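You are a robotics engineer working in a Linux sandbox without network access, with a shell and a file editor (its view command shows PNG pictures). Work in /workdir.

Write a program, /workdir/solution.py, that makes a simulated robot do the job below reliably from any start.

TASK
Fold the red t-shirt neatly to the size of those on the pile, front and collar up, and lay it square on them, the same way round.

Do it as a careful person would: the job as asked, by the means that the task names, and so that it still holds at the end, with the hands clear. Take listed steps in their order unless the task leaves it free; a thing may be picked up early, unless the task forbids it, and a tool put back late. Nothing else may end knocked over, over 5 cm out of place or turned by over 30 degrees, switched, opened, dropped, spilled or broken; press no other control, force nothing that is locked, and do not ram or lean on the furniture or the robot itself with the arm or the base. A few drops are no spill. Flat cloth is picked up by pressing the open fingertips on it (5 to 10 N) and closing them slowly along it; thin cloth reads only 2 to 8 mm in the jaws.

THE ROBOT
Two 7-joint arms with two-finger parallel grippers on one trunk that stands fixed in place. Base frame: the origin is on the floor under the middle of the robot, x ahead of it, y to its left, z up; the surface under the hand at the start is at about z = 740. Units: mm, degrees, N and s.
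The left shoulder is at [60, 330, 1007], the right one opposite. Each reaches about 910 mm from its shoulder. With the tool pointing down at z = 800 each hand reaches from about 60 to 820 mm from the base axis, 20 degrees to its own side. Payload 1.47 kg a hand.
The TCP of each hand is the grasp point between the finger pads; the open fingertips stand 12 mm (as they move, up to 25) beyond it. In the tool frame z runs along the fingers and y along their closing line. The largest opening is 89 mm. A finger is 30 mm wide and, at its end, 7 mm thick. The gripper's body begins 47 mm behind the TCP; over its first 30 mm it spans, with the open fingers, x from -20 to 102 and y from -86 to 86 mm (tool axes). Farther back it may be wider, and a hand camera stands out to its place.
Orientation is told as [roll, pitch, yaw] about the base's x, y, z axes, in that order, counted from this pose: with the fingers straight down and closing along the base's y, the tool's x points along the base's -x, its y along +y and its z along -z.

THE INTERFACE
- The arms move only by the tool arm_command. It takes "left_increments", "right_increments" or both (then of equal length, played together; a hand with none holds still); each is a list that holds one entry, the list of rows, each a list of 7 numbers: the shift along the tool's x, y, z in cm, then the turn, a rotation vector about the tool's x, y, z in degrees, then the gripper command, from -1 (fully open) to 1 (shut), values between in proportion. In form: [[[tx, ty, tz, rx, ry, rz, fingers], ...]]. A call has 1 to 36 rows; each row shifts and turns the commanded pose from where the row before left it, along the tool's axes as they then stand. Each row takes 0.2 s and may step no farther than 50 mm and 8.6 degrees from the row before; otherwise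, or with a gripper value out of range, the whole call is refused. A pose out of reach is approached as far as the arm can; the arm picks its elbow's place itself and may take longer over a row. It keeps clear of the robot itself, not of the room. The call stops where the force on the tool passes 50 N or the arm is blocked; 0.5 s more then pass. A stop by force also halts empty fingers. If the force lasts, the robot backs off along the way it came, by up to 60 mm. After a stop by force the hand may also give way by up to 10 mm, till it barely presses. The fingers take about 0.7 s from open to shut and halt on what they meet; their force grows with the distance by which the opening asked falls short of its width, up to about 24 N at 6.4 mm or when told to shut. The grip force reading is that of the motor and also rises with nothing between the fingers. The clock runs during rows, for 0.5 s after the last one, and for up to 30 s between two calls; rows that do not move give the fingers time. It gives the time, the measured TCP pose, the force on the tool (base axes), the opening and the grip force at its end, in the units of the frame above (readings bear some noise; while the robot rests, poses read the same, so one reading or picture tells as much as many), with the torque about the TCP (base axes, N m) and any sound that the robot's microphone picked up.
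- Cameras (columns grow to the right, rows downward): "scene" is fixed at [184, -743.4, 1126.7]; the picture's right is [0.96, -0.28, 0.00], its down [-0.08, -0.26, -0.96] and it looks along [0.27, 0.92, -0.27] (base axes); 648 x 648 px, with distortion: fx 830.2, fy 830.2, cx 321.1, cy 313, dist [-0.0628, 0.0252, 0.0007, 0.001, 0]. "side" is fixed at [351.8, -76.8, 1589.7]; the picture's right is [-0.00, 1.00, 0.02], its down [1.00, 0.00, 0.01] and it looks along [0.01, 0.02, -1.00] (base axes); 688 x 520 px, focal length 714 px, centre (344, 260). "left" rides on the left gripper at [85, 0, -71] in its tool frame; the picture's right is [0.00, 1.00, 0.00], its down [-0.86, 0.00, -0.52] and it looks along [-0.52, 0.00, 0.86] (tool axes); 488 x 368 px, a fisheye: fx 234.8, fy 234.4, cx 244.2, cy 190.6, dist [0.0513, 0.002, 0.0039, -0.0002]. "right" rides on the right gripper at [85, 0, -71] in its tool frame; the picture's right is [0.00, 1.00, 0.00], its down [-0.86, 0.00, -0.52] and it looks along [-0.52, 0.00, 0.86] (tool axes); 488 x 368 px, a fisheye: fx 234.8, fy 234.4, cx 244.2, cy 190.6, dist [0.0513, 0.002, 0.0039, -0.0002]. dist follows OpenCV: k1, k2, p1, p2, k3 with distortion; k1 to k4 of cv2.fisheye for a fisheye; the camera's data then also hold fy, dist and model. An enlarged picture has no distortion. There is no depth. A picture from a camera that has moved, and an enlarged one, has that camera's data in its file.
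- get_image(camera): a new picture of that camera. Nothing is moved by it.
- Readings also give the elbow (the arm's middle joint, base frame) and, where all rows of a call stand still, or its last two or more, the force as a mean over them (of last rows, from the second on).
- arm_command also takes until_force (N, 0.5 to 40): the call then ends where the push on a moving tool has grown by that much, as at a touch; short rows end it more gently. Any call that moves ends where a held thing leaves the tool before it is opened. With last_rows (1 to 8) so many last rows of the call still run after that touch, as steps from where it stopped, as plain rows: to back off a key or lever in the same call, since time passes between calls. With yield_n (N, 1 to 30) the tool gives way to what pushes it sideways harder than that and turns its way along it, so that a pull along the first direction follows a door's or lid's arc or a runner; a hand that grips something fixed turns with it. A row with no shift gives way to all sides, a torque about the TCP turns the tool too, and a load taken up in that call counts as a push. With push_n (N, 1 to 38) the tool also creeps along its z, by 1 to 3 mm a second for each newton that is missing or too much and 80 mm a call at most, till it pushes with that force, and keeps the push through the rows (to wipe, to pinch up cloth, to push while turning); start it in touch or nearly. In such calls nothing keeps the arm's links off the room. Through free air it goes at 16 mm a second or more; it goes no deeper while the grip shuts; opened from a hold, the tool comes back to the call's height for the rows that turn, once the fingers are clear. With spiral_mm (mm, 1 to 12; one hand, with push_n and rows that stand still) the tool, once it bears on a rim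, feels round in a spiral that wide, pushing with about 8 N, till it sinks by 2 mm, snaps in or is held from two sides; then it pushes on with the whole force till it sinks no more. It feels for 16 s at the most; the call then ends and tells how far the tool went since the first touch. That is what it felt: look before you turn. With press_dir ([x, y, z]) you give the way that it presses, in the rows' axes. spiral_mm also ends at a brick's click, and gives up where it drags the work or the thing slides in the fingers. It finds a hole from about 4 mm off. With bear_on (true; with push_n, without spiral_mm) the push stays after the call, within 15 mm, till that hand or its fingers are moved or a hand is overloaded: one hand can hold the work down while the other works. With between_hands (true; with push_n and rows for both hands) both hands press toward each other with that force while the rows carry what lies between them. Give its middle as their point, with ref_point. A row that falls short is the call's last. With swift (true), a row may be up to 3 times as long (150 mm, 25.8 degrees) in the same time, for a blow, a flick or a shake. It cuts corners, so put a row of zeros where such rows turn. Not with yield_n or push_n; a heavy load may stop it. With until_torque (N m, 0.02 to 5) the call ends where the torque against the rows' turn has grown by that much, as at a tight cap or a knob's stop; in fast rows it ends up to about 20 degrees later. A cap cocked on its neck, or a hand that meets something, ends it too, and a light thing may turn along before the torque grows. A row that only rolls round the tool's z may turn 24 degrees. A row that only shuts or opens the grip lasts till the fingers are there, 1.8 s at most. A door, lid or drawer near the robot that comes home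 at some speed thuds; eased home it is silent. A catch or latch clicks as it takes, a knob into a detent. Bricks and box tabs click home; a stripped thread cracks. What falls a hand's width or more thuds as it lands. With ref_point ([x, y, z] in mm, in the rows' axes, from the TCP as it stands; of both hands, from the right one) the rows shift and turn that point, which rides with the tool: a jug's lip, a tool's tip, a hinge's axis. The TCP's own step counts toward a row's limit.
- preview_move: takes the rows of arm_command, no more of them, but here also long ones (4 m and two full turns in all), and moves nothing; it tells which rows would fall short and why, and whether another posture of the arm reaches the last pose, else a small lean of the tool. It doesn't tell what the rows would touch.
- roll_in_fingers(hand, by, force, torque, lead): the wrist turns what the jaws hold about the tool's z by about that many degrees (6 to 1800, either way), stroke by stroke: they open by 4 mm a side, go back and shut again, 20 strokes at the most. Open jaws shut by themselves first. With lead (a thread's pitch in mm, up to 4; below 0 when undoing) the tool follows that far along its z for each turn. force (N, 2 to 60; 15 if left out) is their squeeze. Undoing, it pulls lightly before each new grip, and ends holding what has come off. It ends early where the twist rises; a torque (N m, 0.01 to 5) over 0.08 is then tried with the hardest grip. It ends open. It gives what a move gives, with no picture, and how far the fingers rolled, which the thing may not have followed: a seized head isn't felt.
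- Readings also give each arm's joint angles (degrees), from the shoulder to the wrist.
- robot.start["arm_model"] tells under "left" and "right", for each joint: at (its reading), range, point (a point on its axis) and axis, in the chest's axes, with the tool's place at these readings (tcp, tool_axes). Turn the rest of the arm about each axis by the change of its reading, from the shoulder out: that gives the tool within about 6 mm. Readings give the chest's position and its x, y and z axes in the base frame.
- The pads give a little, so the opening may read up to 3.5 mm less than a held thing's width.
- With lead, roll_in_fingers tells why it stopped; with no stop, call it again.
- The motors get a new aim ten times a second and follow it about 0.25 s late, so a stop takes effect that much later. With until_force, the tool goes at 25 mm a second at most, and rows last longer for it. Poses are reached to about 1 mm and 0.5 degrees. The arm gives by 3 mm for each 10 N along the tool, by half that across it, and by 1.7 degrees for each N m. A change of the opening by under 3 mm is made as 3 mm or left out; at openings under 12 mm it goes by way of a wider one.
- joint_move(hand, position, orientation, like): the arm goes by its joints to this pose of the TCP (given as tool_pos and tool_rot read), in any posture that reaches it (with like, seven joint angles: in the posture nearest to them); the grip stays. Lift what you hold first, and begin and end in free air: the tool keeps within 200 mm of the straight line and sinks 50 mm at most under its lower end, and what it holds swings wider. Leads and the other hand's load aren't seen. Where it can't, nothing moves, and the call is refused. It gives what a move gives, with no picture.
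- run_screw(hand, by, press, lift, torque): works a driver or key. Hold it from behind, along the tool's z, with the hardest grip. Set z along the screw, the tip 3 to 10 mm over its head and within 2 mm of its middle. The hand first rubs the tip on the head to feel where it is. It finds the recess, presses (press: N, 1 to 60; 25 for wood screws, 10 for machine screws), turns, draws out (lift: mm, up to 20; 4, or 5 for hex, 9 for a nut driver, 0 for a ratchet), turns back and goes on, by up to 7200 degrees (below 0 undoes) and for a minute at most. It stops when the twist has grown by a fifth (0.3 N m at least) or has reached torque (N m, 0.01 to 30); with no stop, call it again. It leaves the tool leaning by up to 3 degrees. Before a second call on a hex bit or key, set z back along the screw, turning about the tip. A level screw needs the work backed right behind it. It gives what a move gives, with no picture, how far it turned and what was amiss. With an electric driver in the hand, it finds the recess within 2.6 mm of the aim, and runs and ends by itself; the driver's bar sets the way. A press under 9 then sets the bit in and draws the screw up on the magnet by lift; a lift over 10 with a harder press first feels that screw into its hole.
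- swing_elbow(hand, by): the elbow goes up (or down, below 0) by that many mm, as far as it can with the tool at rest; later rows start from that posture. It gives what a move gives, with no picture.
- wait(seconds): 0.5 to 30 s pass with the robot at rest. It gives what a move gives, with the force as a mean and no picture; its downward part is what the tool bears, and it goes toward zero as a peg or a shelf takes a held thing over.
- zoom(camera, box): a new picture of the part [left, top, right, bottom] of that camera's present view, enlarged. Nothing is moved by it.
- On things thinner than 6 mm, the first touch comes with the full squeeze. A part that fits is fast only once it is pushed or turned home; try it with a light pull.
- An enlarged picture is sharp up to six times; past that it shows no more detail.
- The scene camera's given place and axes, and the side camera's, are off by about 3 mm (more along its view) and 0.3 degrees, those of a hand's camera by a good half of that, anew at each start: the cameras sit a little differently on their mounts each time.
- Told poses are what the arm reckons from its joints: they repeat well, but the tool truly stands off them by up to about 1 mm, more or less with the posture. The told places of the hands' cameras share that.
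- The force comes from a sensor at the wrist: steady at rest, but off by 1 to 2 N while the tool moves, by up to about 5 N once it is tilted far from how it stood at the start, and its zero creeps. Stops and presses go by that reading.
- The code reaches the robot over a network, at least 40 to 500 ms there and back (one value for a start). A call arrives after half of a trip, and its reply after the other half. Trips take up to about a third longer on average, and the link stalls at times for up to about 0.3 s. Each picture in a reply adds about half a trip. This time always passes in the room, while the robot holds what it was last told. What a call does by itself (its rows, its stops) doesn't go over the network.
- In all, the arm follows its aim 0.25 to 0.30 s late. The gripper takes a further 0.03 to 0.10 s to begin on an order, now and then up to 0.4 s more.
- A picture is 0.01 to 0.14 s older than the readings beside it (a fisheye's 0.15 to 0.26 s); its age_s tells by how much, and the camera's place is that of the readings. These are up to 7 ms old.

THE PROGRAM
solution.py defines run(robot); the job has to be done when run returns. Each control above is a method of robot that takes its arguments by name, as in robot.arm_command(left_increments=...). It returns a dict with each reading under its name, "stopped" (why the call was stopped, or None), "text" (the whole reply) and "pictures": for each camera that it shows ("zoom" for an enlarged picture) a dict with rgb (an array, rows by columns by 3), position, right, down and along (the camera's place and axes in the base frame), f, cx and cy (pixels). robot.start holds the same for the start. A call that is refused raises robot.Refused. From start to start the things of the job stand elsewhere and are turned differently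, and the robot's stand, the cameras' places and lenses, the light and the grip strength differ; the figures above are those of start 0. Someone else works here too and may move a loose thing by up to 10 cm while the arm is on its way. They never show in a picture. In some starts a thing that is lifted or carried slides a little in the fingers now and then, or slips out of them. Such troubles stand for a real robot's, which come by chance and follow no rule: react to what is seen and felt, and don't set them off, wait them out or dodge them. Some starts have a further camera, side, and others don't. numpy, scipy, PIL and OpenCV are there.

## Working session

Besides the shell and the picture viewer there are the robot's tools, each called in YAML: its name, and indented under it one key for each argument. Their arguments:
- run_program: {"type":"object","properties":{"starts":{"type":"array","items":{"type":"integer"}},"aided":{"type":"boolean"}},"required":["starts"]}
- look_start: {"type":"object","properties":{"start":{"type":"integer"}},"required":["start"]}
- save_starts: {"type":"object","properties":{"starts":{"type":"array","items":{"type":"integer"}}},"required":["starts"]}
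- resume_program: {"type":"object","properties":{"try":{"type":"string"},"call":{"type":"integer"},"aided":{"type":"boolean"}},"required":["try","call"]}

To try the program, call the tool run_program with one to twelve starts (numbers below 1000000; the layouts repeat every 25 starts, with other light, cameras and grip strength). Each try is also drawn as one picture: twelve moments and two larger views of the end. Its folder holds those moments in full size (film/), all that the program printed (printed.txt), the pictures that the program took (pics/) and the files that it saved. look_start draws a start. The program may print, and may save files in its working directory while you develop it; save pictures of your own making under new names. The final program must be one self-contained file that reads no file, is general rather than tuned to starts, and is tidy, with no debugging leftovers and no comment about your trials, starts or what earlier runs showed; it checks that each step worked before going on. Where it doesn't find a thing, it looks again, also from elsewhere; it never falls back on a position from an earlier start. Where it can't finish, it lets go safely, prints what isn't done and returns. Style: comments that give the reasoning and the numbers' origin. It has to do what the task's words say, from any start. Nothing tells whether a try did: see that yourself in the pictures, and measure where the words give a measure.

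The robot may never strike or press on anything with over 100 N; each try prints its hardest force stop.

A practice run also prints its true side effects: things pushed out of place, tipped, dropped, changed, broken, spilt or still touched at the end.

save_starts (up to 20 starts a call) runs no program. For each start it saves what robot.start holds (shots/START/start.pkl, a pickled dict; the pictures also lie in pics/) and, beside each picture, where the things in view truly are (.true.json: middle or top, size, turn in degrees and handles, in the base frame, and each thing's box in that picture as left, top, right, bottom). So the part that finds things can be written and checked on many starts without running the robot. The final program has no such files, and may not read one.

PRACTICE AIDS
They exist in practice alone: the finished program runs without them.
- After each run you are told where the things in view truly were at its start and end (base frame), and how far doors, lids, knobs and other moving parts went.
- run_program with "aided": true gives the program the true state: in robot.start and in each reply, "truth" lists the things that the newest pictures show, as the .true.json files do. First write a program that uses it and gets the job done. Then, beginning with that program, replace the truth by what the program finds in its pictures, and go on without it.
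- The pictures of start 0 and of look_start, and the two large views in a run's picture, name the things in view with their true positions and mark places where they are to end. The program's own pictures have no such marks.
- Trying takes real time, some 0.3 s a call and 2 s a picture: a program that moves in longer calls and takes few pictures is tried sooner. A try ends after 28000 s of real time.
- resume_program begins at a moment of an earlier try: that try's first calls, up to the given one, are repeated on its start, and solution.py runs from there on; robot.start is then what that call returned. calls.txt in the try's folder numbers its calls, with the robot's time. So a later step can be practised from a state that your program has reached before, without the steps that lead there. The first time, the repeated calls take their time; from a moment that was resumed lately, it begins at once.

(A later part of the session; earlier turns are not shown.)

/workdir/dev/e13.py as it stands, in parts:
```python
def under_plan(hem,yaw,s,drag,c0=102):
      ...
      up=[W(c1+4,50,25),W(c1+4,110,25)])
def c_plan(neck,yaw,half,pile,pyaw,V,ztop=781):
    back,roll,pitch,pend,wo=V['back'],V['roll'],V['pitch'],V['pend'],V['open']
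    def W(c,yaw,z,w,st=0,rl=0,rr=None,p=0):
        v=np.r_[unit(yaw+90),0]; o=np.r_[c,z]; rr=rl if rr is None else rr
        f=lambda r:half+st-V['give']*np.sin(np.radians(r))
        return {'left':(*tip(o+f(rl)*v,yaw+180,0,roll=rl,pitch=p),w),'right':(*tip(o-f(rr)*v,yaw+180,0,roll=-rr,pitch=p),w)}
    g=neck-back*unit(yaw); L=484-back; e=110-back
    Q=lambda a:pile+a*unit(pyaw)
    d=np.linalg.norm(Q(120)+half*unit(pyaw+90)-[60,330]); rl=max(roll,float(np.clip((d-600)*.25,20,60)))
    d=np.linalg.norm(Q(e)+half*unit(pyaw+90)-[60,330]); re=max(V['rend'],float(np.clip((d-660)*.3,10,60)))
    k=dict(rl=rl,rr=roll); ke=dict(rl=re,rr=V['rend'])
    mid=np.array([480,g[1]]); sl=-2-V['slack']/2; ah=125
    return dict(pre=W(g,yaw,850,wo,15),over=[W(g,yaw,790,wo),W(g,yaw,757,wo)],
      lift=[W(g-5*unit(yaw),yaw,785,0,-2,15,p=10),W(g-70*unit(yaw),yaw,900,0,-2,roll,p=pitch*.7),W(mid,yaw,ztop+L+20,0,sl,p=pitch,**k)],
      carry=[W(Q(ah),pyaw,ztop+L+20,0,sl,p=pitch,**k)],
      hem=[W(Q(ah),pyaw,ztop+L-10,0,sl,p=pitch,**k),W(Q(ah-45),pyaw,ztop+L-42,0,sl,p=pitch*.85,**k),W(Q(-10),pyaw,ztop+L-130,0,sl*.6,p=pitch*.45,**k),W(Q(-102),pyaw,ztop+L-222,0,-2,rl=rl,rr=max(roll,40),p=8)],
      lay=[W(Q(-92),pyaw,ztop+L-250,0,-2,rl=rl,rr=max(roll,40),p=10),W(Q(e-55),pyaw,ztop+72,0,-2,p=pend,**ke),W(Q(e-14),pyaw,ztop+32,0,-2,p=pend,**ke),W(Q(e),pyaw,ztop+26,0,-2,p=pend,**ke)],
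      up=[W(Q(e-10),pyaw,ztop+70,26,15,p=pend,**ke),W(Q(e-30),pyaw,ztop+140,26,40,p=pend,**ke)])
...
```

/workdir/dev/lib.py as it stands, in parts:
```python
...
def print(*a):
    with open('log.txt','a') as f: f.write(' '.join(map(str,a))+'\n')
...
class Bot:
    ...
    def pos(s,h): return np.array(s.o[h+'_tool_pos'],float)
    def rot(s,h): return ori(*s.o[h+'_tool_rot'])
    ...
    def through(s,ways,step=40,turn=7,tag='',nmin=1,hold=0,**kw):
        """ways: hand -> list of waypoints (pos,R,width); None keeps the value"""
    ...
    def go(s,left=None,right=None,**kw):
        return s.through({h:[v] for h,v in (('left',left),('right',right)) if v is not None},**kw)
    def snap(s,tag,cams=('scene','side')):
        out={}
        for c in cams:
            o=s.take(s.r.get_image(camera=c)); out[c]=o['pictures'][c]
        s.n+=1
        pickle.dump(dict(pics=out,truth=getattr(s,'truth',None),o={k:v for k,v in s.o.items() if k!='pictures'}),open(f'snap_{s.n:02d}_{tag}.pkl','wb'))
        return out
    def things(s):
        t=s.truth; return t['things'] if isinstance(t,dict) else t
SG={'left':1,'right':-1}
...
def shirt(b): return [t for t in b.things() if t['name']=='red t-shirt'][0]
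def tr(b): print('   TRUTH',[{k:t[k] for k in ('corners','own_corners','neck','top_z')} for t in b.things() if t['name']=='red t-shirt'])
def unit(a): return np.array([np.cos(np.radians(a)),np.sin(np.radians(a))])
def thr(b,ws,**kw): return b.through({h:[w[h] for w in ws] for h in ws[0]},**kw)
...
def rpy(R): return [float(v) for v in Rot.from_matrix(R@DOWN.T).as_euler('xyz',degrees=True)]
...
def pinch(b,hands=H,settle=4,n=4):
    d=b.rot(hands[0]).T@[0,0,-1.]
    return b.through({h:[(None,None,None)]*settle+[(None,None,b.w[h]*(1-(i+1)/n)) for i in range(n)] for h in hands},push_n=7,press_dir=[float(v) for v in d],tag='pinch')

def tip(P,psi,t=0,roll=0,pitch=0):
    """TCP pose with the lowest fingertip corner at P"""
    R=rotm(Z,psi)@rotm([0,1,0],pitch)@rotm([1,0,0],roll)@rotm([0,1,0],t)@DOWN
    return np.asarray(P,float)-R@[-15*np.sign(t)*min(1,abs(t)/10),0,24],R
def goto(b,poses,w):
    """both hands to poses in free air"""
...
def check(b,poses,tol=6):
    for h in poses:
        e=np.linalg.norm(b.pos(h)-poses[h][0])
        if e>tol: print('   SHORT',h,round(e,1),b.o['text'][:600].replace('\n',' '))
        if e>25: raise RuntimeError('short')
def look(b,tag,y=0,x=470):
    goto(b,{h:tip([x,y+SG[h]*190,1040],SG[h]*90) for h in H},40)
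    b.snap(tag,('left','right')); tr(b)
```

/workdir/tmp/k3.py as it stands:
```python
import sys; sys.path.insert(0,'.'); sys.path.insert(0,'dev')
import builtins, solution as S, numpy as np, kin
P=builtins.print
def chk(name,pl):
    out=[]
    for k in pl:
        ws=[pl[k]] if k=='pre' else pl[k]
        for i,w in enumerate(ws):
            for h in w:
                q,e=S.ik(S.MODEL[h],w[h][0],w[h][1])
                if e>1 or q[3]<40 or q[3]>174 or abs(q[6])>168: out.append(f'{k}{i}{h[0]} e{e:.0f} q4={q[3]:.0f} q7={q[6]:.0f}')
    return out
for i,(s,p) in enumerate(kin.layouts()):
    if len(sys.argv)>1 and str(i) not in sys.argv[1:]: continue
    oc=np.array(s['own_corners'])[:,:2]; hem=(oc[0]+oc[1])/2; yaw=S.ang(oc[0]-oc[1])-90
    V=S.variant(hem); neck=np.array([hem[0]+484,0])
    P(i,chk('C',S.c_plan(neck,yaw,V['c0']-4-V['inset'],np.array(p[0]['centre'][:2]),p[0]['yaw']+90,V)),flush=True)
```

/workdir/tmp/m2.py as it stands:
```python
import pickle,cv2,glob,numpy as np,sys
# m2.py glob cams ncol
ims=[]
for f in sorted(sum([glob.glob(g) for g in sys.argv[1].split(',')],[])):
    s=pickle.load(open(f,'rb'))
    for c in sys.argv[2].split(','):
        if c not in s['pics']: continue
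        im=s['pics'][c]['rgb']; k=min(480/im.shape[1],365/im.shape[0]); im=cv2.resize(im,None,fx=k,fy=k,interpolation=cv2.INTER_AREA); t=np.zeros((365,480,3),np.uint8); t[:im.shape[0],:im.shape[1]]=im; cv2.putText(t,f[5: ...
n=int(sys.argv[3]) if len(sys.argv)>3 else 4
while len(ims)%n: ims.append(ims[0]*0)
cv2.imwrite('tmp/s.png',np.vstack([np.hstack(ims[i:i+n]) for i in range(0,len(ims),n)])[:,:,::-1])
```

run_program:
  starts: [2,3,4,5,6,7,8,9,14,15,16,23]
  aided: true

```text
start 2: the program ran to its end; ended at 128 s after 50 calls; force stops 0; side effects: none; picture: runs/015_start2/film.png
truly, at the start (base frame, mm): red t-shirt middle [464.0, 27.0, 742.0], its own corners (two of the hem, then the upper outer ends) [[210.0, 218.0, 742.0], [199.0, -147.0, 743.0], [582.0, -252.0, 743.0], [600.0, 297.0, 743.0]], the middle of its top edge [688.0, 20.0, 742.0], 100% lying open; folded red t-shirt middle [404.0, -424.0, 771.0], turned -88.0 degrees; folded red t-shirt middle [413.0, -420.0, 750.0], turned -91.0 degrees
truly, at the end (base frame, mm): red t-shirt middle [382.0, -431.0, 791.0], its own corners (two of the hem, then the upper outer ends) [[486.0, -348.0, 790.0], [487.0, -568.0, 742.0], [373.0, -463.0, 786.0], [369.0, -399.0, 786.0]], the middle of its top edge [507.0, -420.0, 783.0], 33% lying open; folded red t-shirt middle [404.0, -424.0, 771.0], turned -88.0 degrees; folded red t-shirt middle [413.0, -420.0, 750.0], turned -91.0 degrees

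start 3: the program ran to its end; ended at 116 s after 50 calls; force stops 0; side effects: none; picture: runs/015_start3/film.png
truly, at the start (base frame, mm): red t-shirt middle [522.0, 91.0, 742.0], its own corners (two of the hem, then the upper outer ends) [[260.0, 271.0, 742.0], [264.0, -94.0, 743.0], [652.0, -182.0, 743.0], [646.0, 367.0, 743.0]], the middle of its top edge [746.0, 93.0, 742.0], 100% lying open; folded red t-shirt middle [432.0, -365.0, 771.0], turned -101.0 degrees; folded red t-shirt middle [441.0, -368.0, 750.0], turned -104.0 degrees
truly, at the end (base frame, mm): red t-shirt middle [414.0, -362.0, 795.0], its own corners (two of the hem, then the upper outer ends) [[530.0, -327.0, 793.0], [504.0, -464.0, 791.0], [405.0, -405.0, 786.0], [418.0, -329.0, 787.0]], the middle of its top edge [536.0, -384.0, 783.0], 30% lying open; folded red t-shirt middle [432.0, -365.0, 771.0], turned -101.0 degrees; folded red t-shirt middle [441.0, -368.0, 750.0], turned -104.0 degrees

start 4: the program ran to its end; ended at 117 s after 50 calls; force stops 0; side effects: none; picture: runs/015_start4/film.png
truly, at the start (base frame, mm): red t-shirt middle [490.0, 82.0, 742.0], its own corners (two of the hem, then the upper outer ends) [[229.0, 263.0, 742.0], [232.0, -102.0, 743.0], [619.0, -191.0, 743.0], [615.0, 358.0, 743.0]], the middle of its top edge [714.0, 84.0, 742.0], 100% lying open; folded red t-shirt middle [440.0, -375.0, 771.0], turned -78.0 degrees; folded red t-shirt middle [451.0, -362.0, 750.0], turned -80.0 degrees
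truly, at the end (base frame, mm): red t-shirt middle [419.0, -381.0, 796.0], its own corners (two of the hem, then the upper outer ends) [[523.0, -289.0, 793.0], [538.0, -433.0, 795.0], [387.0, -425.0, 797.0], [398.0, -340.0, 790.0]], the middle of its top edge [531.0, -360.0, 786.0], 28% lying open; folded red t-shirt middle [440.0, -375.0, 771.0], turned -78.0 degrees; folded red t-shirt middle [451.0, -362.0, 750.0], turned -80.0 degrees

start 5: the program ran to its end; ended at 115 s after 50 calls; force stops 0; side effects: none; picture: runs/015_start5/film.png
truly, at the start (base frame, mm): red t-shirt middle [532.0, 107.0, 742.0], its own corners (two of the hem, then the upper outer ends) [[257.0, 265.0, 742.0], [290.0, -98.0, 743.0], [683.0, -155.0, 743.0], [633.0, 392.0, 743.0]], the middle of its top edge [755.0, 127.0, 742.0], 100% lying open; folded red t-shirt middle [415.0, -363.0, 771.0], turned -94.0 degrees; folded red t-shirt middle [424.0, -364.0, 750.0], turned -97.0 degrees
truly, at the end (base frame, mm): red t-shirt middle [396.0, -359.0, 795.0], its own corners (two of the hem, then the upper outer ends) [[508.0, -304.0, 791.0], [505.0, -426.0, 789.0], [370.0, -396.0, 786.0], [391.0, -327.0, 790.0]], the middle of its top edge [515.0, -369.0, 783.0], 29% lying open; folded red t-shirt middle [415.0, -363.0, 771.0], turned -94.0 degrees; folded red t-shirt middle [424.0, -364.0, 750.0], turned -97.0 degrees

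start 6: the program ran to its end; ended at 138 s after 50 calls; force stops 0; side effects: none; picture: runs/015_start6/film.png
truly, at the start (base frame, mm): red t-shirt middle [465.0, 47.0, 742.0], its own corners (two of the hem, then the upper outer ends) [[203.0, 226.0, 742.0], [208.0, -139.0, 743.0], [596.0, -225.0, 743.0], [588.0, 324.0, 742.0]], the middle of its top edge [689.0, 51.0, 742.0], 100% lying open; folded red t-shirt middle [455.0, -434.0, 771.0], turned -90.0 degrees; folded red t-shirt middle [464.0, -430.0, 750.0], turned -92.0 degrees
truly, at the end (base frame, mm): red t-shirt middle [438.0, -432.0, 795.0], its own corners (two of the hem, then the upper outer ends) [[559.0, -353.0, 794.0], [553.0, -526.0, 792.0], [401.0, -465.0, 795.0], [412.0, -399.0, 786.0]], the middle of its top edge [556.0, -434.0, 787.0], 29% lying open; folded red t-shirt middle [455.0, -434.0, 771.0], turned -90.0 degrees; folded red t-shirt middle [464.0, -430.0, 750.0], turned -92.0 degrees

start 7: the program ran to its end; ended at 108 s after 50 calls; force stops 0; side effects: none; picture: runs/015_start7/film.png
truly, at the start (base frame, mm): red t-shirt middle [484.0, 166.0, 742.0], its own corners (two of the hem, then the upper outer ends) [[205.0, 317.0, 742.0], [247.0, -45.0, 743.0], [642.0, -92.0, 742.0], [578.0, 453.0, 743.0]], the middle of its top edge [706.0, 192.0, 742.0], 100% lying open; folded red t-shirt middle [450.0, -340.0, 771.0], turned -81.0 degrees; folded red t-shirt middle [462.0, -328.0, 750.0], turned -84.0 degrees
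truly, at the end (base frame, mm): red t-shirt middle [430.0, -346.0, 794.0], its own corners (two of the hem, then the upper outer ends) [[523.0, -269.0, 790.0], [550.0, -408.0, 790.0], [429.0, -400.0, 788.0], [406.0, -306.0, 788.0]], the middle of its top edge [551.0, -326.0, 783.0], 30% lying open; folded red t-shirt middle [450.0, -340.0, 771.0], turned -81.0 degrees; folded red t-shirt middle [462.0, -328.0, 750.0], turned -84.0 degrees

start 8: the program crashed; ended at 99 s after 40 calls; force stops 0; side effects: shop tee is still touched; picture: runs/015_start8/film.png
truly, at the start (base frame, mm): red t-shirt middle [529.0, 61.0, 742.0], its own corners (two of the hem, then the upper outer ends) [[251.0, 214.0, 742.0], [291.0, -149.0, 743.0], [685.0, -198.0, 743.0], [625.0, 348.0, 742.0]], the middle of its top edge [752.0, 86.0, 742.0], 100% lying open; folded red t-shirt middle [372.0, -420.0, 771.0], turned -81.0 degrees; folded red t-shirt middle [384.0, -409.0, 750.0], turned -84.0 degrees
truly, at the end (base frame, mm): red t-shirt middle [321.0, -425.0, 815.0], its own corners (two of the hem, then the upper outer ends) [[455.0, -335.0, 792.0], [480.0, -477.0, 788.0], [310.0, -469.0, 787.0], [299.0, -399.0, 797.0]], the middle of its top edge [397.0, -413.0, 879.0], 30% lying open; folded red t-shirt middle [372.0, -420.0, 771.0], turned -81.0 degrees; folded red t-shirt middle [384.0, -409.0, 750.0], turned -84.0 degrees
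Traceback (most recent call last):
  File "solution.py", line 193, in run
    do(b,pl,26)
    ~~^^^^^^^^^
  File "solution.py", line 170, in do
    thr(b,pl[k],step=25,hold=3 if k=='carry' else 1,tag=k); check(b,pl[k][-1],10)
                                                            ~~~~~^^^^^^^^^^^^^^^^
  File "solution.py", line 126, in check
    if e>25: raise RuntimeError('short')
             ^^^^^^^^^^^^^^^^^^^^^^^^^^^
RuntimeError: short

start 9: the program ran to its end; ended at 114 s after 50 calls; force stops 0; side effects: none; picture: runs/015_start9/film.png
truly, at the start (base frame, mm): red t-shirt middle [498.0, 52.0, 742.0], its own corners (two of the hem, then the upper outer ends) [[225.0, 213.0, 742.0], [254.0, -150.0, 743.0], [646.0, -212.0, 743.0], [603.0, 335.0, 743.0]], the middle of its top edge [721.0, 70.0, 742.0], 100% lying open; folded red t-shirt middle [423.0, -411.0, 771.0], turned -89.0 degrees; folded red t-shirt middle [432.0, -407.0, 750.0], turned -92.0 degrees
truly, at the end (base frame, mm): red t-shirt middle [403.0, -411.0, 795.0], its own corners (two of the hem, then the upper outer ends) [[523.0, -342.0, 787.0], [521.0, -494.0, 789.0], [365.0, -464.0, 796.0], [366.0, -377.0, 791.0]], the middle of its top edge [524.0, -410.0, 783.0], 29% lying open; folded red t-shirt middle [423.0, -411.0, 771.0], turned -89.0 degrees; folded red t-shirt middle [432.0, -407.0, 750.0], turned -92.0 degrees

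start 14: the program crashed; ended at 92 s after 30 calls; force stops 0; side effects: shop tee is still touched; picture: runs/015_start14/film.png
truly, at the start (base frame, mm): red t-shirt middle [496.0, 172.0, 742.0], its own corners (two of the hem, then the upper outer ends) [[263.0, 387.0, 742.0], [214.0, 26.0, 743.0], [585.0, -117.0, 743.0], [658.0, 427.0, 743.0]], the middle of its top edge [718.0, 142.0, 742.0], 100% lying open; folded red t-shirt middle [544.0, -336.0, 771.0], turned -71.0 degrees; folded red t-shirt middle [553.0, -323.0, 750.0], turned -74.0 degrees
truly, at the end (base frame, mm): red t-shirt middle [474.0, 5.0, 747.0], its own corners (two of the hem, then the upper outer ends) [[225.0, 76.0, 742.0], [216.0, -7.0, 742.0], [599.0, 44.0, 740.0], [596.0, -59.0, 743.0]], the middle of its top edge [689.0, -16.0, 742.0], 50% lying open; folded red t-shirt middle [553.0, -323.0, 750.0], turned -74.0 degrees; folded red t-shirt middle [544.0, -336.0, 771.0], turned -71.0 degrees
Traceback (most recent call last):
  File "solution.py", line 193, in run
    do(b,pl,26)
    ~~^^^^^^^^^
  File "solution.py", line 166, in do
    pinch2(b) if pl.get('snap') else pinch(b,H,settle=4)
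    ~~~~~~^^^
  File "solution.py", line 162, in pinch2
    return b.through({h:[(None,None,b.w[h]*(1-(i+1)/n)) for i in range(n)] for h in H},push_n=7,press_dir=d,tag='pinch')
           ~~~~~~~~~^^^^^^^^^^^^^^^^^^^^^^^^^^^^^^^^^^^^^^^^^^^^^^^^^^^^^^^^^^^^^^^^^^^^^^^^^^^^^^^^^^^^^^^^^^^^^^^^^^^^
  File "solution.py", line 54, in through
    return s.play(paths,tag,**kw)
           ~~~~~~^^^^^^^^^^^^^^^^
  File "solution.py", line 38, in play
    o=s.take(s.r.arm_command(**args,**kw))
             ~~~~~~~~~~~~~~~^^^^^^^^^^^^^
Refused: the controller broke the call off; the robot may have moved

start 15: the program ran to its end; ended at 109 s after 50 calls; force stops 0; side effects: none; picture: runs/015_start15/film.png
truly, at the start (base frame, mm): red t-shirt middle [504.0, 41.0, 742.0], its own corners (two of the hem, then the upper outer ends) [[240.0, 217.0, 742.0], [249.0, -147.0, 743.0], [638.0, -230.0, 743.0], [624.0, 319.0, 743.0]], the middle of its top edge [728.0, 47.0, 742.0], 100% lying open; folded red t-shirt middle [433.0, -437.0, 771.0], turned -66.0 degrees; folded red t-shirt middle [441.0, -428.0, 750.0], turned -69.0 degrees
truly, at the end (base frame, mm): red t-shirt middle [417.0, -448.0, 794.0], its own corners (two of the hem, then the upper outer ends) [[493.0, -343.0, 791.0], [559.0, -486.0, 793.0], [417.0, -497.0, 786.0], [386.0, -427.0, 786.0]], the middle of its top edge [532.0, -398.0, 783.0], 30% lying open; folded red t-shirt middle [433.0, -437.0, 771.0], turned -66.0 degrees; folded red t-shirt middle [441.0, -428.0, 750.0], turned -69.0 degrees

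start 16: the program ran to its end; ended at 122 s after 50 calls; force stops 0; side effects: none; picture: runs/015_start16/film.png
truly, at the start (base frame, mm): red t-shirt middle [470.0, 139.0, 742.0], its own corners (two of the hem, then the upper outer ends) [[217.0, 331.0, 742.0], [204.0, -33.0, 743.0], [586.0, -140.0, 743.0], [607.0, 408.0, 743.0]], the middle of its top edge [694.0, 130.0, 742.0], 100% lying open; folded red t-shirt middle [423.0, -307.0, 771.0], turned -81.0 degrees; folded red t-shirt middle [435.0, -295.0, 750.0], turned -84.0 degrees
truly, at the end (base frame, mm): red t-shirt middle [399.0, -313.0, 795.0], its own corners (two of the hem, then the upper outer ends) [[494.0, -237.0, 791.0], [517.0, -375.0, 787.0], [387.0, -359.0, 786.0], [371.0, -277.0, 792.0]], the middle of its top edge [522.0, -288.0, 783.0], 29% lying open; folded red t-shirt middle [423.0, -307.0, 771.0], turned -81.0 degrees; folded red t-shirt middle [435.0, -295.0, 750.0], turned -84.0 degrees

start 23: the program ran to its end; ended at 107 s after 50 calls; force stops 0; side effects: none; picture: runs/015_start23/film.png
truly, at the start (base frame, mm): red t-shirt middle [509.0, 93.0, 742.0], its own corners (two of the hem, then the upper outer ends) [[255.0, 284.0, 742.0], [243.0, -81.0, 743.0], [627.0, -186.0, 742.0], [644.0, 363.0, 742.0]], the middle of its top edge [733.0, 86.0, 742.0], 100% lying open; folded red t-shirt middle [479.0, -378.0, 771.0], turned -76.0 degrees; folded red t-shirt middle [489.0, -365.0, 750.0], turned -78.0 degrees
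truly, at the end (base frame, mm): red t-shirt middle [459.0, -390.0, 796.0], its own corners (two of the hem, then the upper outer ends) [[555.0, -298.0, 790.0], [595.0, -449.0, 802.0], [429.0, -423.0, 786.0], [466.0, -391.0, 788.0]], the middle of its top edge [567.0, -357.0, 788.0], 28% lying open; folded red t-shirt middle [479.0, -378.0, 771.0], turned -76.0 degrees; folded red t-shirt middle [489.0, -365.0, 750.0], turned -78.0 degrees
```

```bash
cd /workdir; python tmp/fin.py 015; python tmp/hm.py 015 b,carry | cut -c1-100; for s in 8 14; do tail -7 runs/015_start$s/log.txt | cut -c1-700; done; python tmp/m2.py 'runs/015_*/snap_*_e.pkl' left
```

```text
015_start2 corners [(-125, 106), (-119, -123), (78, -157), (79, 113)] neck [103, 0] top 39.0
015_start3 corners [(-122, -104), (86, -114), (87, 111), (-125, 107)] neck [105, 1] top 44.0
015_start4 corners [(-117, 102), (-128, -103), (80, -109), (92, 111)] neck [92, -4] top 47.0
015_start5 corners [(-117, -103), (92, -101), (79, 119), (-122, 104)] neck [100, 0] top 45.0
015_start6 corners [(-120, -105), (91, -113), (98, 125), (-112, 113)] neck [101, 0] top 41.0
015_start7 corners [(-130, 102), (-127, -111), (86, -114), (79, 112)] neck [101, -1] top 42.0
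015_start9 corners [(-116, 105), (-130, -93), (92, -115), (98, 111)] neck [101, 0] top 42.0
015_start15 corners [(-126, 92), (-123, -107), (90, -116), (83, 117)] neck [106, -4] top 41.0
015_start16 corners [(-128, 96), (-130, -100), (75, -121), (96, 91)] neck [100, 3] top 43.0
015_start23 corners [(-123, 95), (-127, -104), (89, -121), (86, 111)] neck [90, 0] top 52.0
015_start2 {'slack': 0}
   strip w 200 204 hemgap 85
   carry hem [100,65,35] [116,-80,32] low corners [81,-108,40] [74,105,42] tcp [113,3,435]
015_start3 {'inset': 46, 'slack': 15, 'c0': 112}
   strip w 213 215 hemgap 94
   carry hem [91,41,34] [100,-58,30] low corners [78,69,37] [78,-102,38] tcp [113,3,434]
015_start4 {'open': 32}
   strip w 198 190 hemgap 77
   carry hem [109,61,29] [93,-76,26] low corners [81,101,39] [52,-98,42] tcp [111,1,436]
015_start5 {'roll': 55, 'rend': 50}
   strip w 198 201 hemgap 87
   carry hem [102,55,35] [101,-51,28] low corners [99,-95,35] [101,108,42] tcp [114,-1,433]
015_start6 {'inset': 22, 'slack': 40}
   strip w 199 211 hemgap 85
   carry hem [113,63,31] [104,-81,29] low corners [65,-102,39] [80,106,39] tcp [113,3,433]
015_start7 {'slack': 40, 'c0': 112}
   strip w 209 215 hemgap 94
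   carry hem [97,47,33] [103,-70,33] low corners [85,95,38] [77,-103,42] tcp [111,1,436]
015_start8 {}
   strip w 202 199 hemgap 90
   carry hem [107,60,33] [115,-62,27] low corners [83,-96,36] [88,110,44] tcp [111,1,436]
015_start9 {'inset': 22, 'slack': 65}
   strip w 205 200 hemgap 87
   carry hem [119,46,31] [116,-66,27] low corners [84,-102,36] [78,94,40] tcp [113,2,435]
015_start14 {'inset': 46, 'slack': 0}
   strip w 197 203 hemgap 74
015_start15 {'roll': 20, 'rend': 5}
   strip w 204 197 hemgap 87
   carry hem [108,50,36] [112,-70,32] low corners [89,-107,40] [102,103,42] tcp [110,4,438]
015_start16 {'slack': 50}
   strip w 196 203 hemgap 70
   carry hem [99,52,34] [102,-53,33] low corners [81,104,43] [73,-90,44] tcp [110,0,438]
015_start23 {'back': 100}
   strip w 201 197 hemgap 76
   carry hem [93,44,32] [108,-71,29] low corners [91,100,39] [81,-106,39] tcp [112,2,415]
     left [258.4, -358.1, 983.4] [46.4, 8.6, -171.2] F [1.7, 0.2, 1.9] w 6.1 11.7 q [-87.6, -26.1, 162.1, 103.0, 30.4, 5.9, 55.7]
     right [281.0, -514.1, 980.7] [-40.1, 8.1, -170.6] F [0.6, 3.4, 0.1] w 5.2 28.1 q [-51.4, -8.5, -6.1, 126.6, 20.1, 97.2, -73.4]
   TRUTH [{'corners': [[228.0, -337.0, 878.0], [253.0, -536.0, 903.0], [483.0, -518.0, 786.0], [448.0, -293.0, 788.0]], 'own_corners': [[456.0, -336.0, 790.0], [481.0, -477.0, 787.0], [280.0, -468.0, 852.0], [273.0, -403.0, 854.0]], 'neck': [338.0, -425.0, 951.0], 'top_z': 984.0}]
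[lay] t=99.2 real=1281 stop=None
     left [306.6, -353.2, 895.4] [34.5, 23.8, -170.1] F [2.6, -1.1, 1.5] w 6.1 11.8 q [-78.5, -40.9, 145.5, 97.4, 9.0, 10.4, 75.4]
     right [337.8, -501.4, 888.1] [-28.2, 26.1, -171.7] F [-0.6, 3.5, 0.4] w 5.2 27.8 q [-48.0, -10.6, -5.4, 145.8, 37.2, 66.0, -90.1]
   SHORT left 101.6 time_s: 99.2 left_tool_pos: [306.6, -353.2, 895.4] left_tool_rot: [34.5, 23.8, -170.1] left_ft_force: [2.6, -1.1, 1.5] left_wrist_torque: [-0.2, 0.29, -0.26] left_width: 6.1 left_grip_force: 11.8 left_joint angles: [-78.5, -40.9, 145.5, 97.4, 9.0, 10.4, 75.4] left_elbow: [43.9, 103.9, 1200.0] left hand out of reach, approached as far as the arm can: row 6 (row 6: the arm would meet the other arm; short by 10.0 mm and 3.0 degrees) right_tool_pos: [337.8, -501.4, 888.1] right_tool_rot: [-28.2, 26.1, -171.7] right_ft_force: [-0.6, 3.5, 0.4] right_wrist_torque: [0.06, 0.07, 0.04] right_width: 5.2 
   SHORT right 13.7 time_s: 72.4 left_tool_pos: [621.7, 61.9, 778.7] left_tool_rot: [0.7, -0.1, 175.1] left_ft_force: [2.3, 15.6, -0.4] left_mean force: [2.64, 15.55, -0.6] left_wrist_torque: [-0.73, 0.08, -0.02] left_width: 41.2 left_grip_force: 0.0 left_joint angles: [25.4, 42.1, 0.0, 88.4, 0.9, 49.3, 19.9] left_elbow: [272.9, 228.9, 1188.9] right_tool_pos: [608.8, -77.0, 778.5] right_tool_rot: [-0.9, 0.0, 173.9] right_ft_force: [-2.0, -15.2, 0.3] right_mean force: [-1.77, -15.54, 0.28] right_wrist_torque: [0.78, -0.05, 0.13] right_width: 41.9 right_grip_force: 0.1 right_joint angles: [24.6, 38.6, 0.0, 94.7, 1.
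[touch] t=73.8 real=710 stop=None
     left [622.5, 61.8, 769.4] [1.0, 0.0, 175.0] F [0.2, 16.4, 4.4] w 41.5 0.1 q [25.1, 43.1, 0.1, 88.5, 1.1, 48.0, 19.5]
     right [609.6, -76.6, 769.5] [-0.8, 0.1, 173.7] F [-2.6, -15.4, 3.9] w 41.9 0.0 q [24.6, 39.7, -0.1, 94.6, 1.0, 45.2, 30.2]
[touch] t=75.2 real=740 stop=None
     left [622.7, 61.9, 768.9] [1.1, 0.1, 175.1] F [0.3, 17.3, 6.9] w 41.5 0.1 q [25.0, 43.1, 0.2, 88.6, 1.1, 47.8, 19.5]
     right [609.8, -76.5, 769.2] [-0.8, 0.2, 173.7] F [-3.9, -17.0, 7.3] w 41.9 0.0 q [24.6, 39.8, -0.1, 94.5, 0.9, 45.2, 30.2]
```

View /workdir/tmp/o.png

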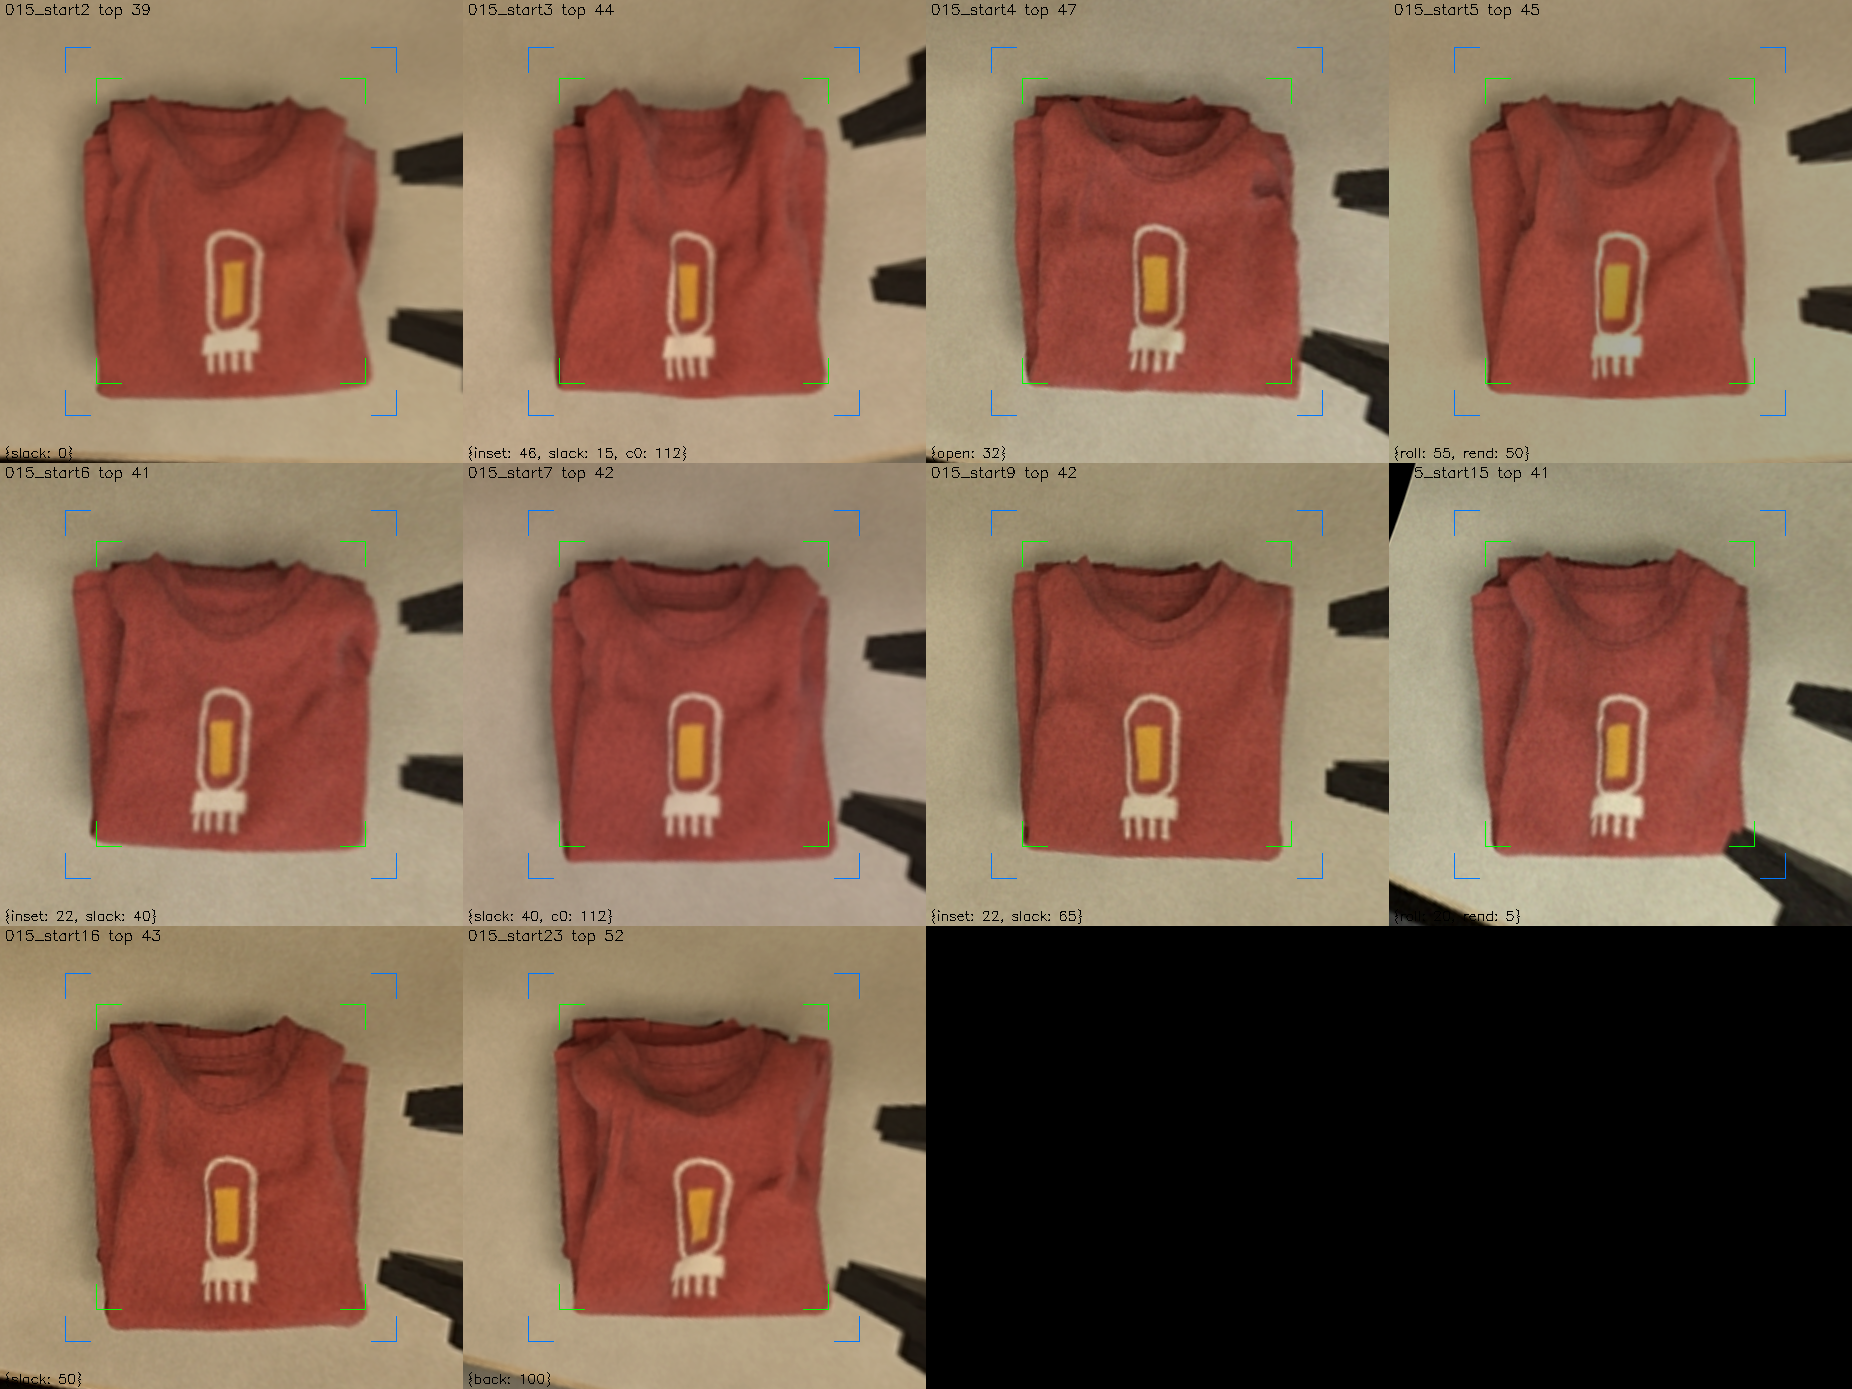

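View /workdir/tmp/s.png

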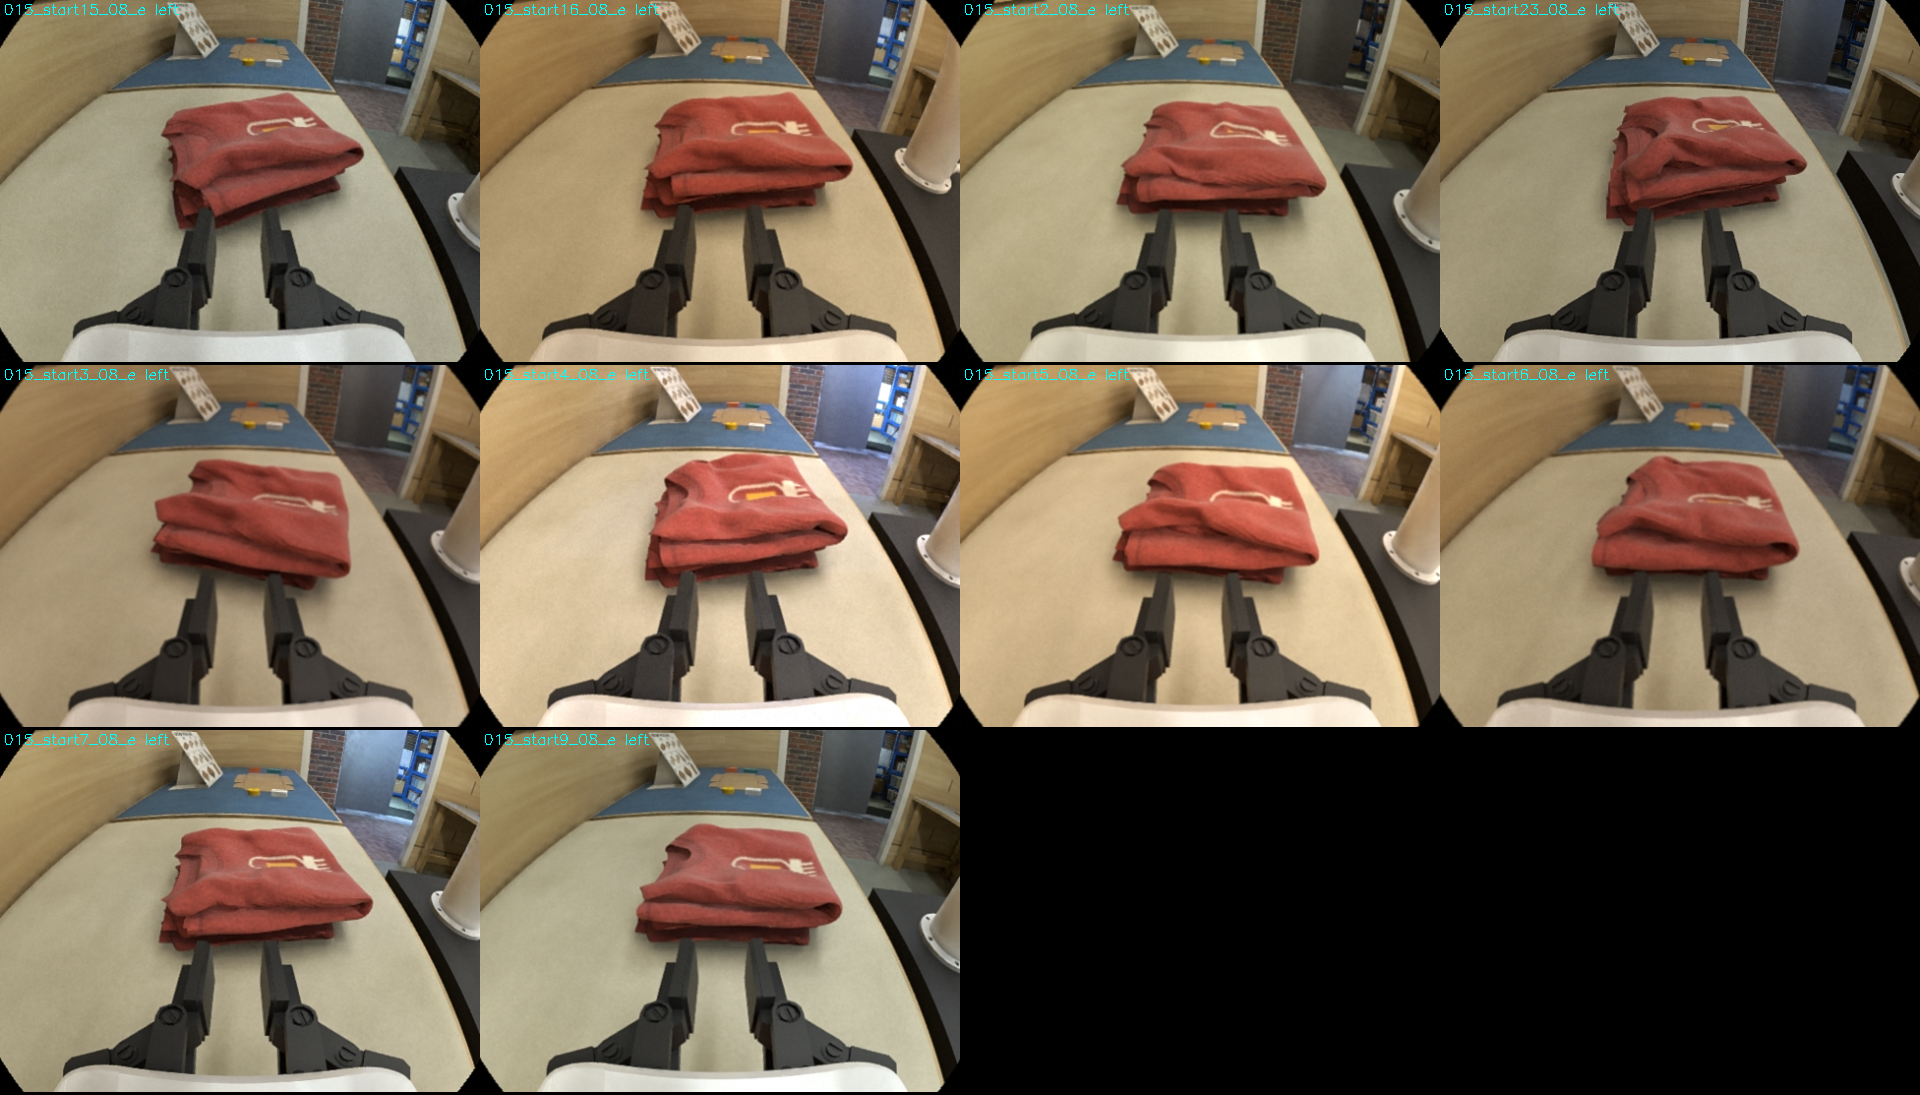

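```bash
cd /workdir; python - <<'E'
s=open('dev/e13.py').read()
a=s.index('def c_plan')
s=s[:a]+'''SH={'left':np.array([60,330,1007.]),'right':np.array([60,-330,1007.])}
def stretch(h,P,R):
    z=R[:,2]; A=P-247*z-SH[h]; al=A@z
    return np.hypot(al,np.linalg.norm(A-al*z)-76)
def pair(c,yaw,z,half,w,roll,pitch,give=4,pl=None):
    v=np.r_[unit(yaw+90),0]; o=np.r_[c,z]; out={}
    for h in H:
        p=pitch if (pl is None or h=='right') else pl
        for r in np.arange(roll,76,1.):
            P,R=tip(o+SG[h]*(half-give*np.sin(np.radians(r)))*v,yaw+180,0,roll=SG[h]*r,pitch=p)
            if stretch(h,P,R)<625: break
        out[h]=(P,R,w)
    return out
def c_plan(neck,yaw,half,pile,pyaw,V,ztop=740):
    back,roll,pitch,pend,wo=V['back'],V['roll'],V['pitch'],V['pend'],V['open']
    g=neck-back*unit(yaw); L=484-back; e=110-back; Q=lambda a:pile+a*unit(pyaw); hs=V['span']/2; ht=half-2; ah=V['ah']; re=V['rend']
    T=lambda a,z,hf,r,p,w=0:pair(Q(a),pyaw,ztop+z,hf,w,r,p)
    return dict(pre=pair(g,yaw,850,half+15,wo,0,0),over=[pair(g,yaw,790,half,wo,0,0),pair(g,yaw,757,half,wo,0,0)],
      lift=[pair(g-5*unit(yaw),yaw,785,ht,0,15,10),pair(g-50*unit(yaw),yaw,900,ht,0,35,pitch*.7),T(ah-60,L+10,hs,roll,pitch)],
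      carry=[T(ah,L+20,hs,roll,pitch)],
      hem=[T(ah,L-10,hs,roll,pitch),T(ah-45,L-42,hs,roll,pitch*.85),T(-10,L-130,(hs*.6+ht*.4),roll,pitch*.45),T(-102,L-222,ht,35,10)],
      lay=[T(-92,L-250,ht,30,12),T(e-55,72,ht,re,pend),T(e-14,32,ht,re,pend),T(e,V['zend'],ht,re,pend)],
      spread=[T(e,V['zend'],ht,re,pend,V['wo'])],
      up=[T(e-10,70,ht+15,re,pend,V['wo']),T(e-30,140,ht+40,re,pend,V['wo'])])
def t_plan(neck,yaw,length,pile,pyaw,V,ztop=781):
    back,half,wo,rp,pend,re=V['back2'],V['half2'],V['open2'],V['rp'],30,V['rend']
    g=neck-back*unit(yaw); L=length-back; e=length/2-6-back; Q=lambda a:pile+a*unit(pyaw); ht=half-2
    T=lambda a,z,r,p,w=0,st=0,pl=None:pair(Q(a),pyaw,ztop+z,ht+st,w,r,p,pl=pl)
    return dict(pre=pair(g,yaw,860,half+15,wo,rp,0),over=[pair(g,yaw,800,half,wo,rp,0),pair(g,yaw,765+wo/2*np.sin(np.radians(rp))*.5,half,wo,rp,0)],
      lift=[pair(g-5*unit(yaw),yaw,785,ht,0,20,10),pair(g-.5*L*unit(yaw),yaw,740+.8*L,ht,0,25,25),pair(g-.7*L*unit(yaw),yaw,ztop+L+25,ht,0,30,20)],
      carry=[T(e-L+30,L+25,30,15,pl=5)],
      lay=[T(e-L+30,L-8,30,15,pl=5),T(e-L+60,L-25,28,20,pl=12),T(e-45,72,re,pend,pl=pend-8),T(e-12,36,re,pend),T(e,V['zend2'],re,pend)],
      spread=[T(e,V['zend2'],re,pend,V['wo2'])],
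      up=[T(e-10,70,re,pend,V['wo2'],15),T(e-30,140,re,pend,V['wo2'],40)])
def preview(b,ws):
    args={}
    for h in H:
        p,R=b.pos(h),b.rot(h); rows=[]
        for w in ws:
            q,Q,_=w[h]; rows.append([float(v) for v in (*(R.T@(q-p)/10),*np.degrees(Rot.from_matrix(R.T@Q).as_rotvec()),1)]); p,R=q,Q
        args[h+'_increments']=[rows]
    t=time.time(); o=b.r.preview_move(**args); print('PREVIEW',round(time.time()-t,1),list(o),o['text'][:900].replace('\\n',' | '))
def pinch2(b,n=4):
    d=[float(v) for v in b.rot('left').T@[0,0,-1.]]; d[1]=0
    for i in range(3):
        o=b.through({h:[(None,None,None)]*4 for h in H},push_n=7,press_dir=d,tag='touch')
        if min(o[h+'_ft_force'][2] for h in H)>4: break
    return b.through({h:[(None,None,b.w[h]*(1-(i+1)/n)) for i in range(n)] for h in H},push_n=7,press_dir=d,tag='pinch')
def do(b,pl,wo=25):
    goto(b,{h:pl['pre'][h][:2] for h in pl['pre']},40)
    thr(b,pl['over'],hold=2,tag='over'); check(b,pl['over'][-1])
    sn=pl.get('snap')
    if sn=='t': preview(b,pl['lift']+pl['carry']+pl['lay'])
    pinch2(b) if sn else pinch(b,H,settle=4)
    if sn=='t': b.snap('tpinched',('right',))
    for k in ('lift','carry','hem','lay'):
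        if k not in pl: continue
        thr(b,pl[k],step=25,hold=3 if k=='carry' else 1,tag=k); check(b,pl[k][-1],10)
        if sn and k in ('carry',) or sn=='t' and k=='lift': b.snap(sn+k,('scene','right')); tr(b)
    if sn: thr(b,pl['spread'],nmin=4,hold=1,tag='spread')
    else: b.go(left=(None,None,wo),right=(None,None,wo),nmin=2,hold=1,tag='open')
    thr(b,pl['up'],tag='up')
def ang(v): return np.degrees(np.arctan2(v[1],v[0]))
D=dict(back=80,half=84,roll=50,pitch=50,pend=30,rend=20,open=44,span=70,c0=110,ah=130,zend=22,wo=44,back2=80,half2=84,open2=50,rp=0,zend2=24,wo2=44)
VAR={(227,-90):{},(238,50):dict(rp=15),(222,-16):dict(half2=92,rp=15),(224,-66):dict(half2=76,zend=26,wo=26),(238,42):dict(back2=65,span=55),(206,44):dict(open2=36,half2=88,span=85),
     (234,54):dict(zend=16,zend2=18),(238,134):dict(rp=15,half2=78,open2=64,wo2=56),(210,-8):dict(c0=114,half=88,half2=88),(271,32):dict(back2=95,rp=15),(227,10):dict(zend2=30,wo2=26),(266,144):dict(c0=106,half=80,rp=25,half2=90)}
def variant(hem): return {**D,**VAR[min(VAR,key=lambda k:np.linalg.norm(hem-k))]}
def run(robot):
    b=Bot(robot)
    oc=np.array(shirt(b)['own_corners'])[:,:2]; hem=(oc[0]+oc[1])/2; v=oc[0]-oc[1]; yaw=ang(v)-90
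    pl=max([t for t in b.things() if t['name']!='red t-shirt'],key=lambda t:t['centre'][2]); pile=np.array(pl['centre'][:2]); pyaw=pl['yaw']+90
    V=variant(hem); print('VARIANT',{k:v for k,v in V.items() if D[k]!=v}); print('PILE',pile[0],pile[1],pyaw)
    y=(hem+240*unit(yaw))[1]; s=-1 if y>0 else 1
    do(b,under_plan(hem,yaw,s,max(abs(y),25),V['c0']))
    look(b,'a')
    oc=np.array(shirt(b)['own_corners'])[:,:2]; corner=oc[1 if s>0 else 0]; neck=np.array(shirt(b)['neck'][:2])
    yaw=ang(neck-corner)-s*ang([484,182.5]); hem=corner+s*182.5*unit(yaw+90)
    do(b,under_plan(hem,yaw,-s,8,V['c0']))
    look(b,'b')
    cs=np.array(shirt(b)['corners'])[:,:2]; cs=cs[np.argsort(cs[:,0])]; neck=np.array(shirt(b)['neck'][:2]); hem=cs[:2].mean(0); yaw=ang(neck-hem)
    pl=c_plan(neck,yaw,V['half'],np.array([480.,20]),0,V); pl['snap']='c'
    do(b,pl)
    goto(b,{'left':tip([450,330,1040],90),'right':tip([480,65,1020],-90)},40)
    b.snap('c',('right',)); tr(b)
    cs=np.array(shirt(b)['corners'])[:,:2]; cs=cs[np.argsort(cs[:,0])]; neck=np.array(shirt(b)['neck'][:2]); fold=cs[:2].mean(0); yaw=ang(neck-fold)
    pl=t_plan(neck,yaw,np.linalg.norm(neck-fold)+4,pile,pyaw,V); pl['snap']='t'
    do(b,pl)
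    goto(b,{'left':tip([450,250,1040],90),'right':tip([pile[0],pile[1]+45,1060],-90)},40)
    b.snap('d',('right',)); tr(b)
    goto(b,{'left':tip([pile[0],pile[1]+210,840],95,78)},40); b.snap('e',('left',))
'''
open('dev/e14.py','w').write(s)
k=open('tmp/k3.py').read()
k=k[:k.index('    P(i,chk')]+'''    pl=S.t_plan(np.array([585.,20]),0,232,np.array(p[0]['centre'][:2]),p[0]['yaw']+90,V)
    P(i,chk('C',S.c_plan(neck,yaw,V['half'],np.array([480.,20]),0,V)),chk('T',pl),[round(S.rpy(w['left'][1])[0]) for w in pl['lay']],flush=True)
'''
open('tmp/k3.py','w').write(k)
l=open('dev/lib.py').read()
l=l.replace("b.o['text'][:600].replace('\\n',' '))","[l for l in b.o['text'].split('\\n') if 'row' in l])")
open('dev/lib.py','w').write(l)
E
cat dev/lib.py dev/e14.py > solution.py; python tmp/k3.py 0 10 13 11 24 6 1 20 22 8 21 17
```

```text
0 [] ['lay4l e0 q4=35 q7=-61', 'spread0l e0 q4=35 q7=-61'] [34, 34, 37, 49, 75]
1 [] [] [30, 28, 20, 20, 20]
6 [] [] [30, 28, 20, 20, 20]
8 [] [] [30, 28, 20, 20, 20]
10 [] ['lay3l e4 q4=23 q7=-37', 'lay4l e15 q4=23 q7=-37', 'spread0l e15 q4=23 q7=-37'] [30, 29, 32, 75, 75]
11 [] [] [36, 35, 34, 35, 36]
13 [] [] [32, 32, 31, 33, 35]
17 [] [] [30, 28, 20, 20, 20]
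20 [] ['lay1r e0 q4=175 q7=-34', 'lay2r e3 q4=178 q7=-71', 'lay3r e0 q4=174 q7=-77', 'up0r e0 q4=175 q7=-59'] [30, 28, 20, 20, 20]
21 [] [] [30, 28, 20, 20, 20]
22 [] [] [30, 28, 20, 20, 20]
24 [] [] [30, 28, 20, 20, 20]
```

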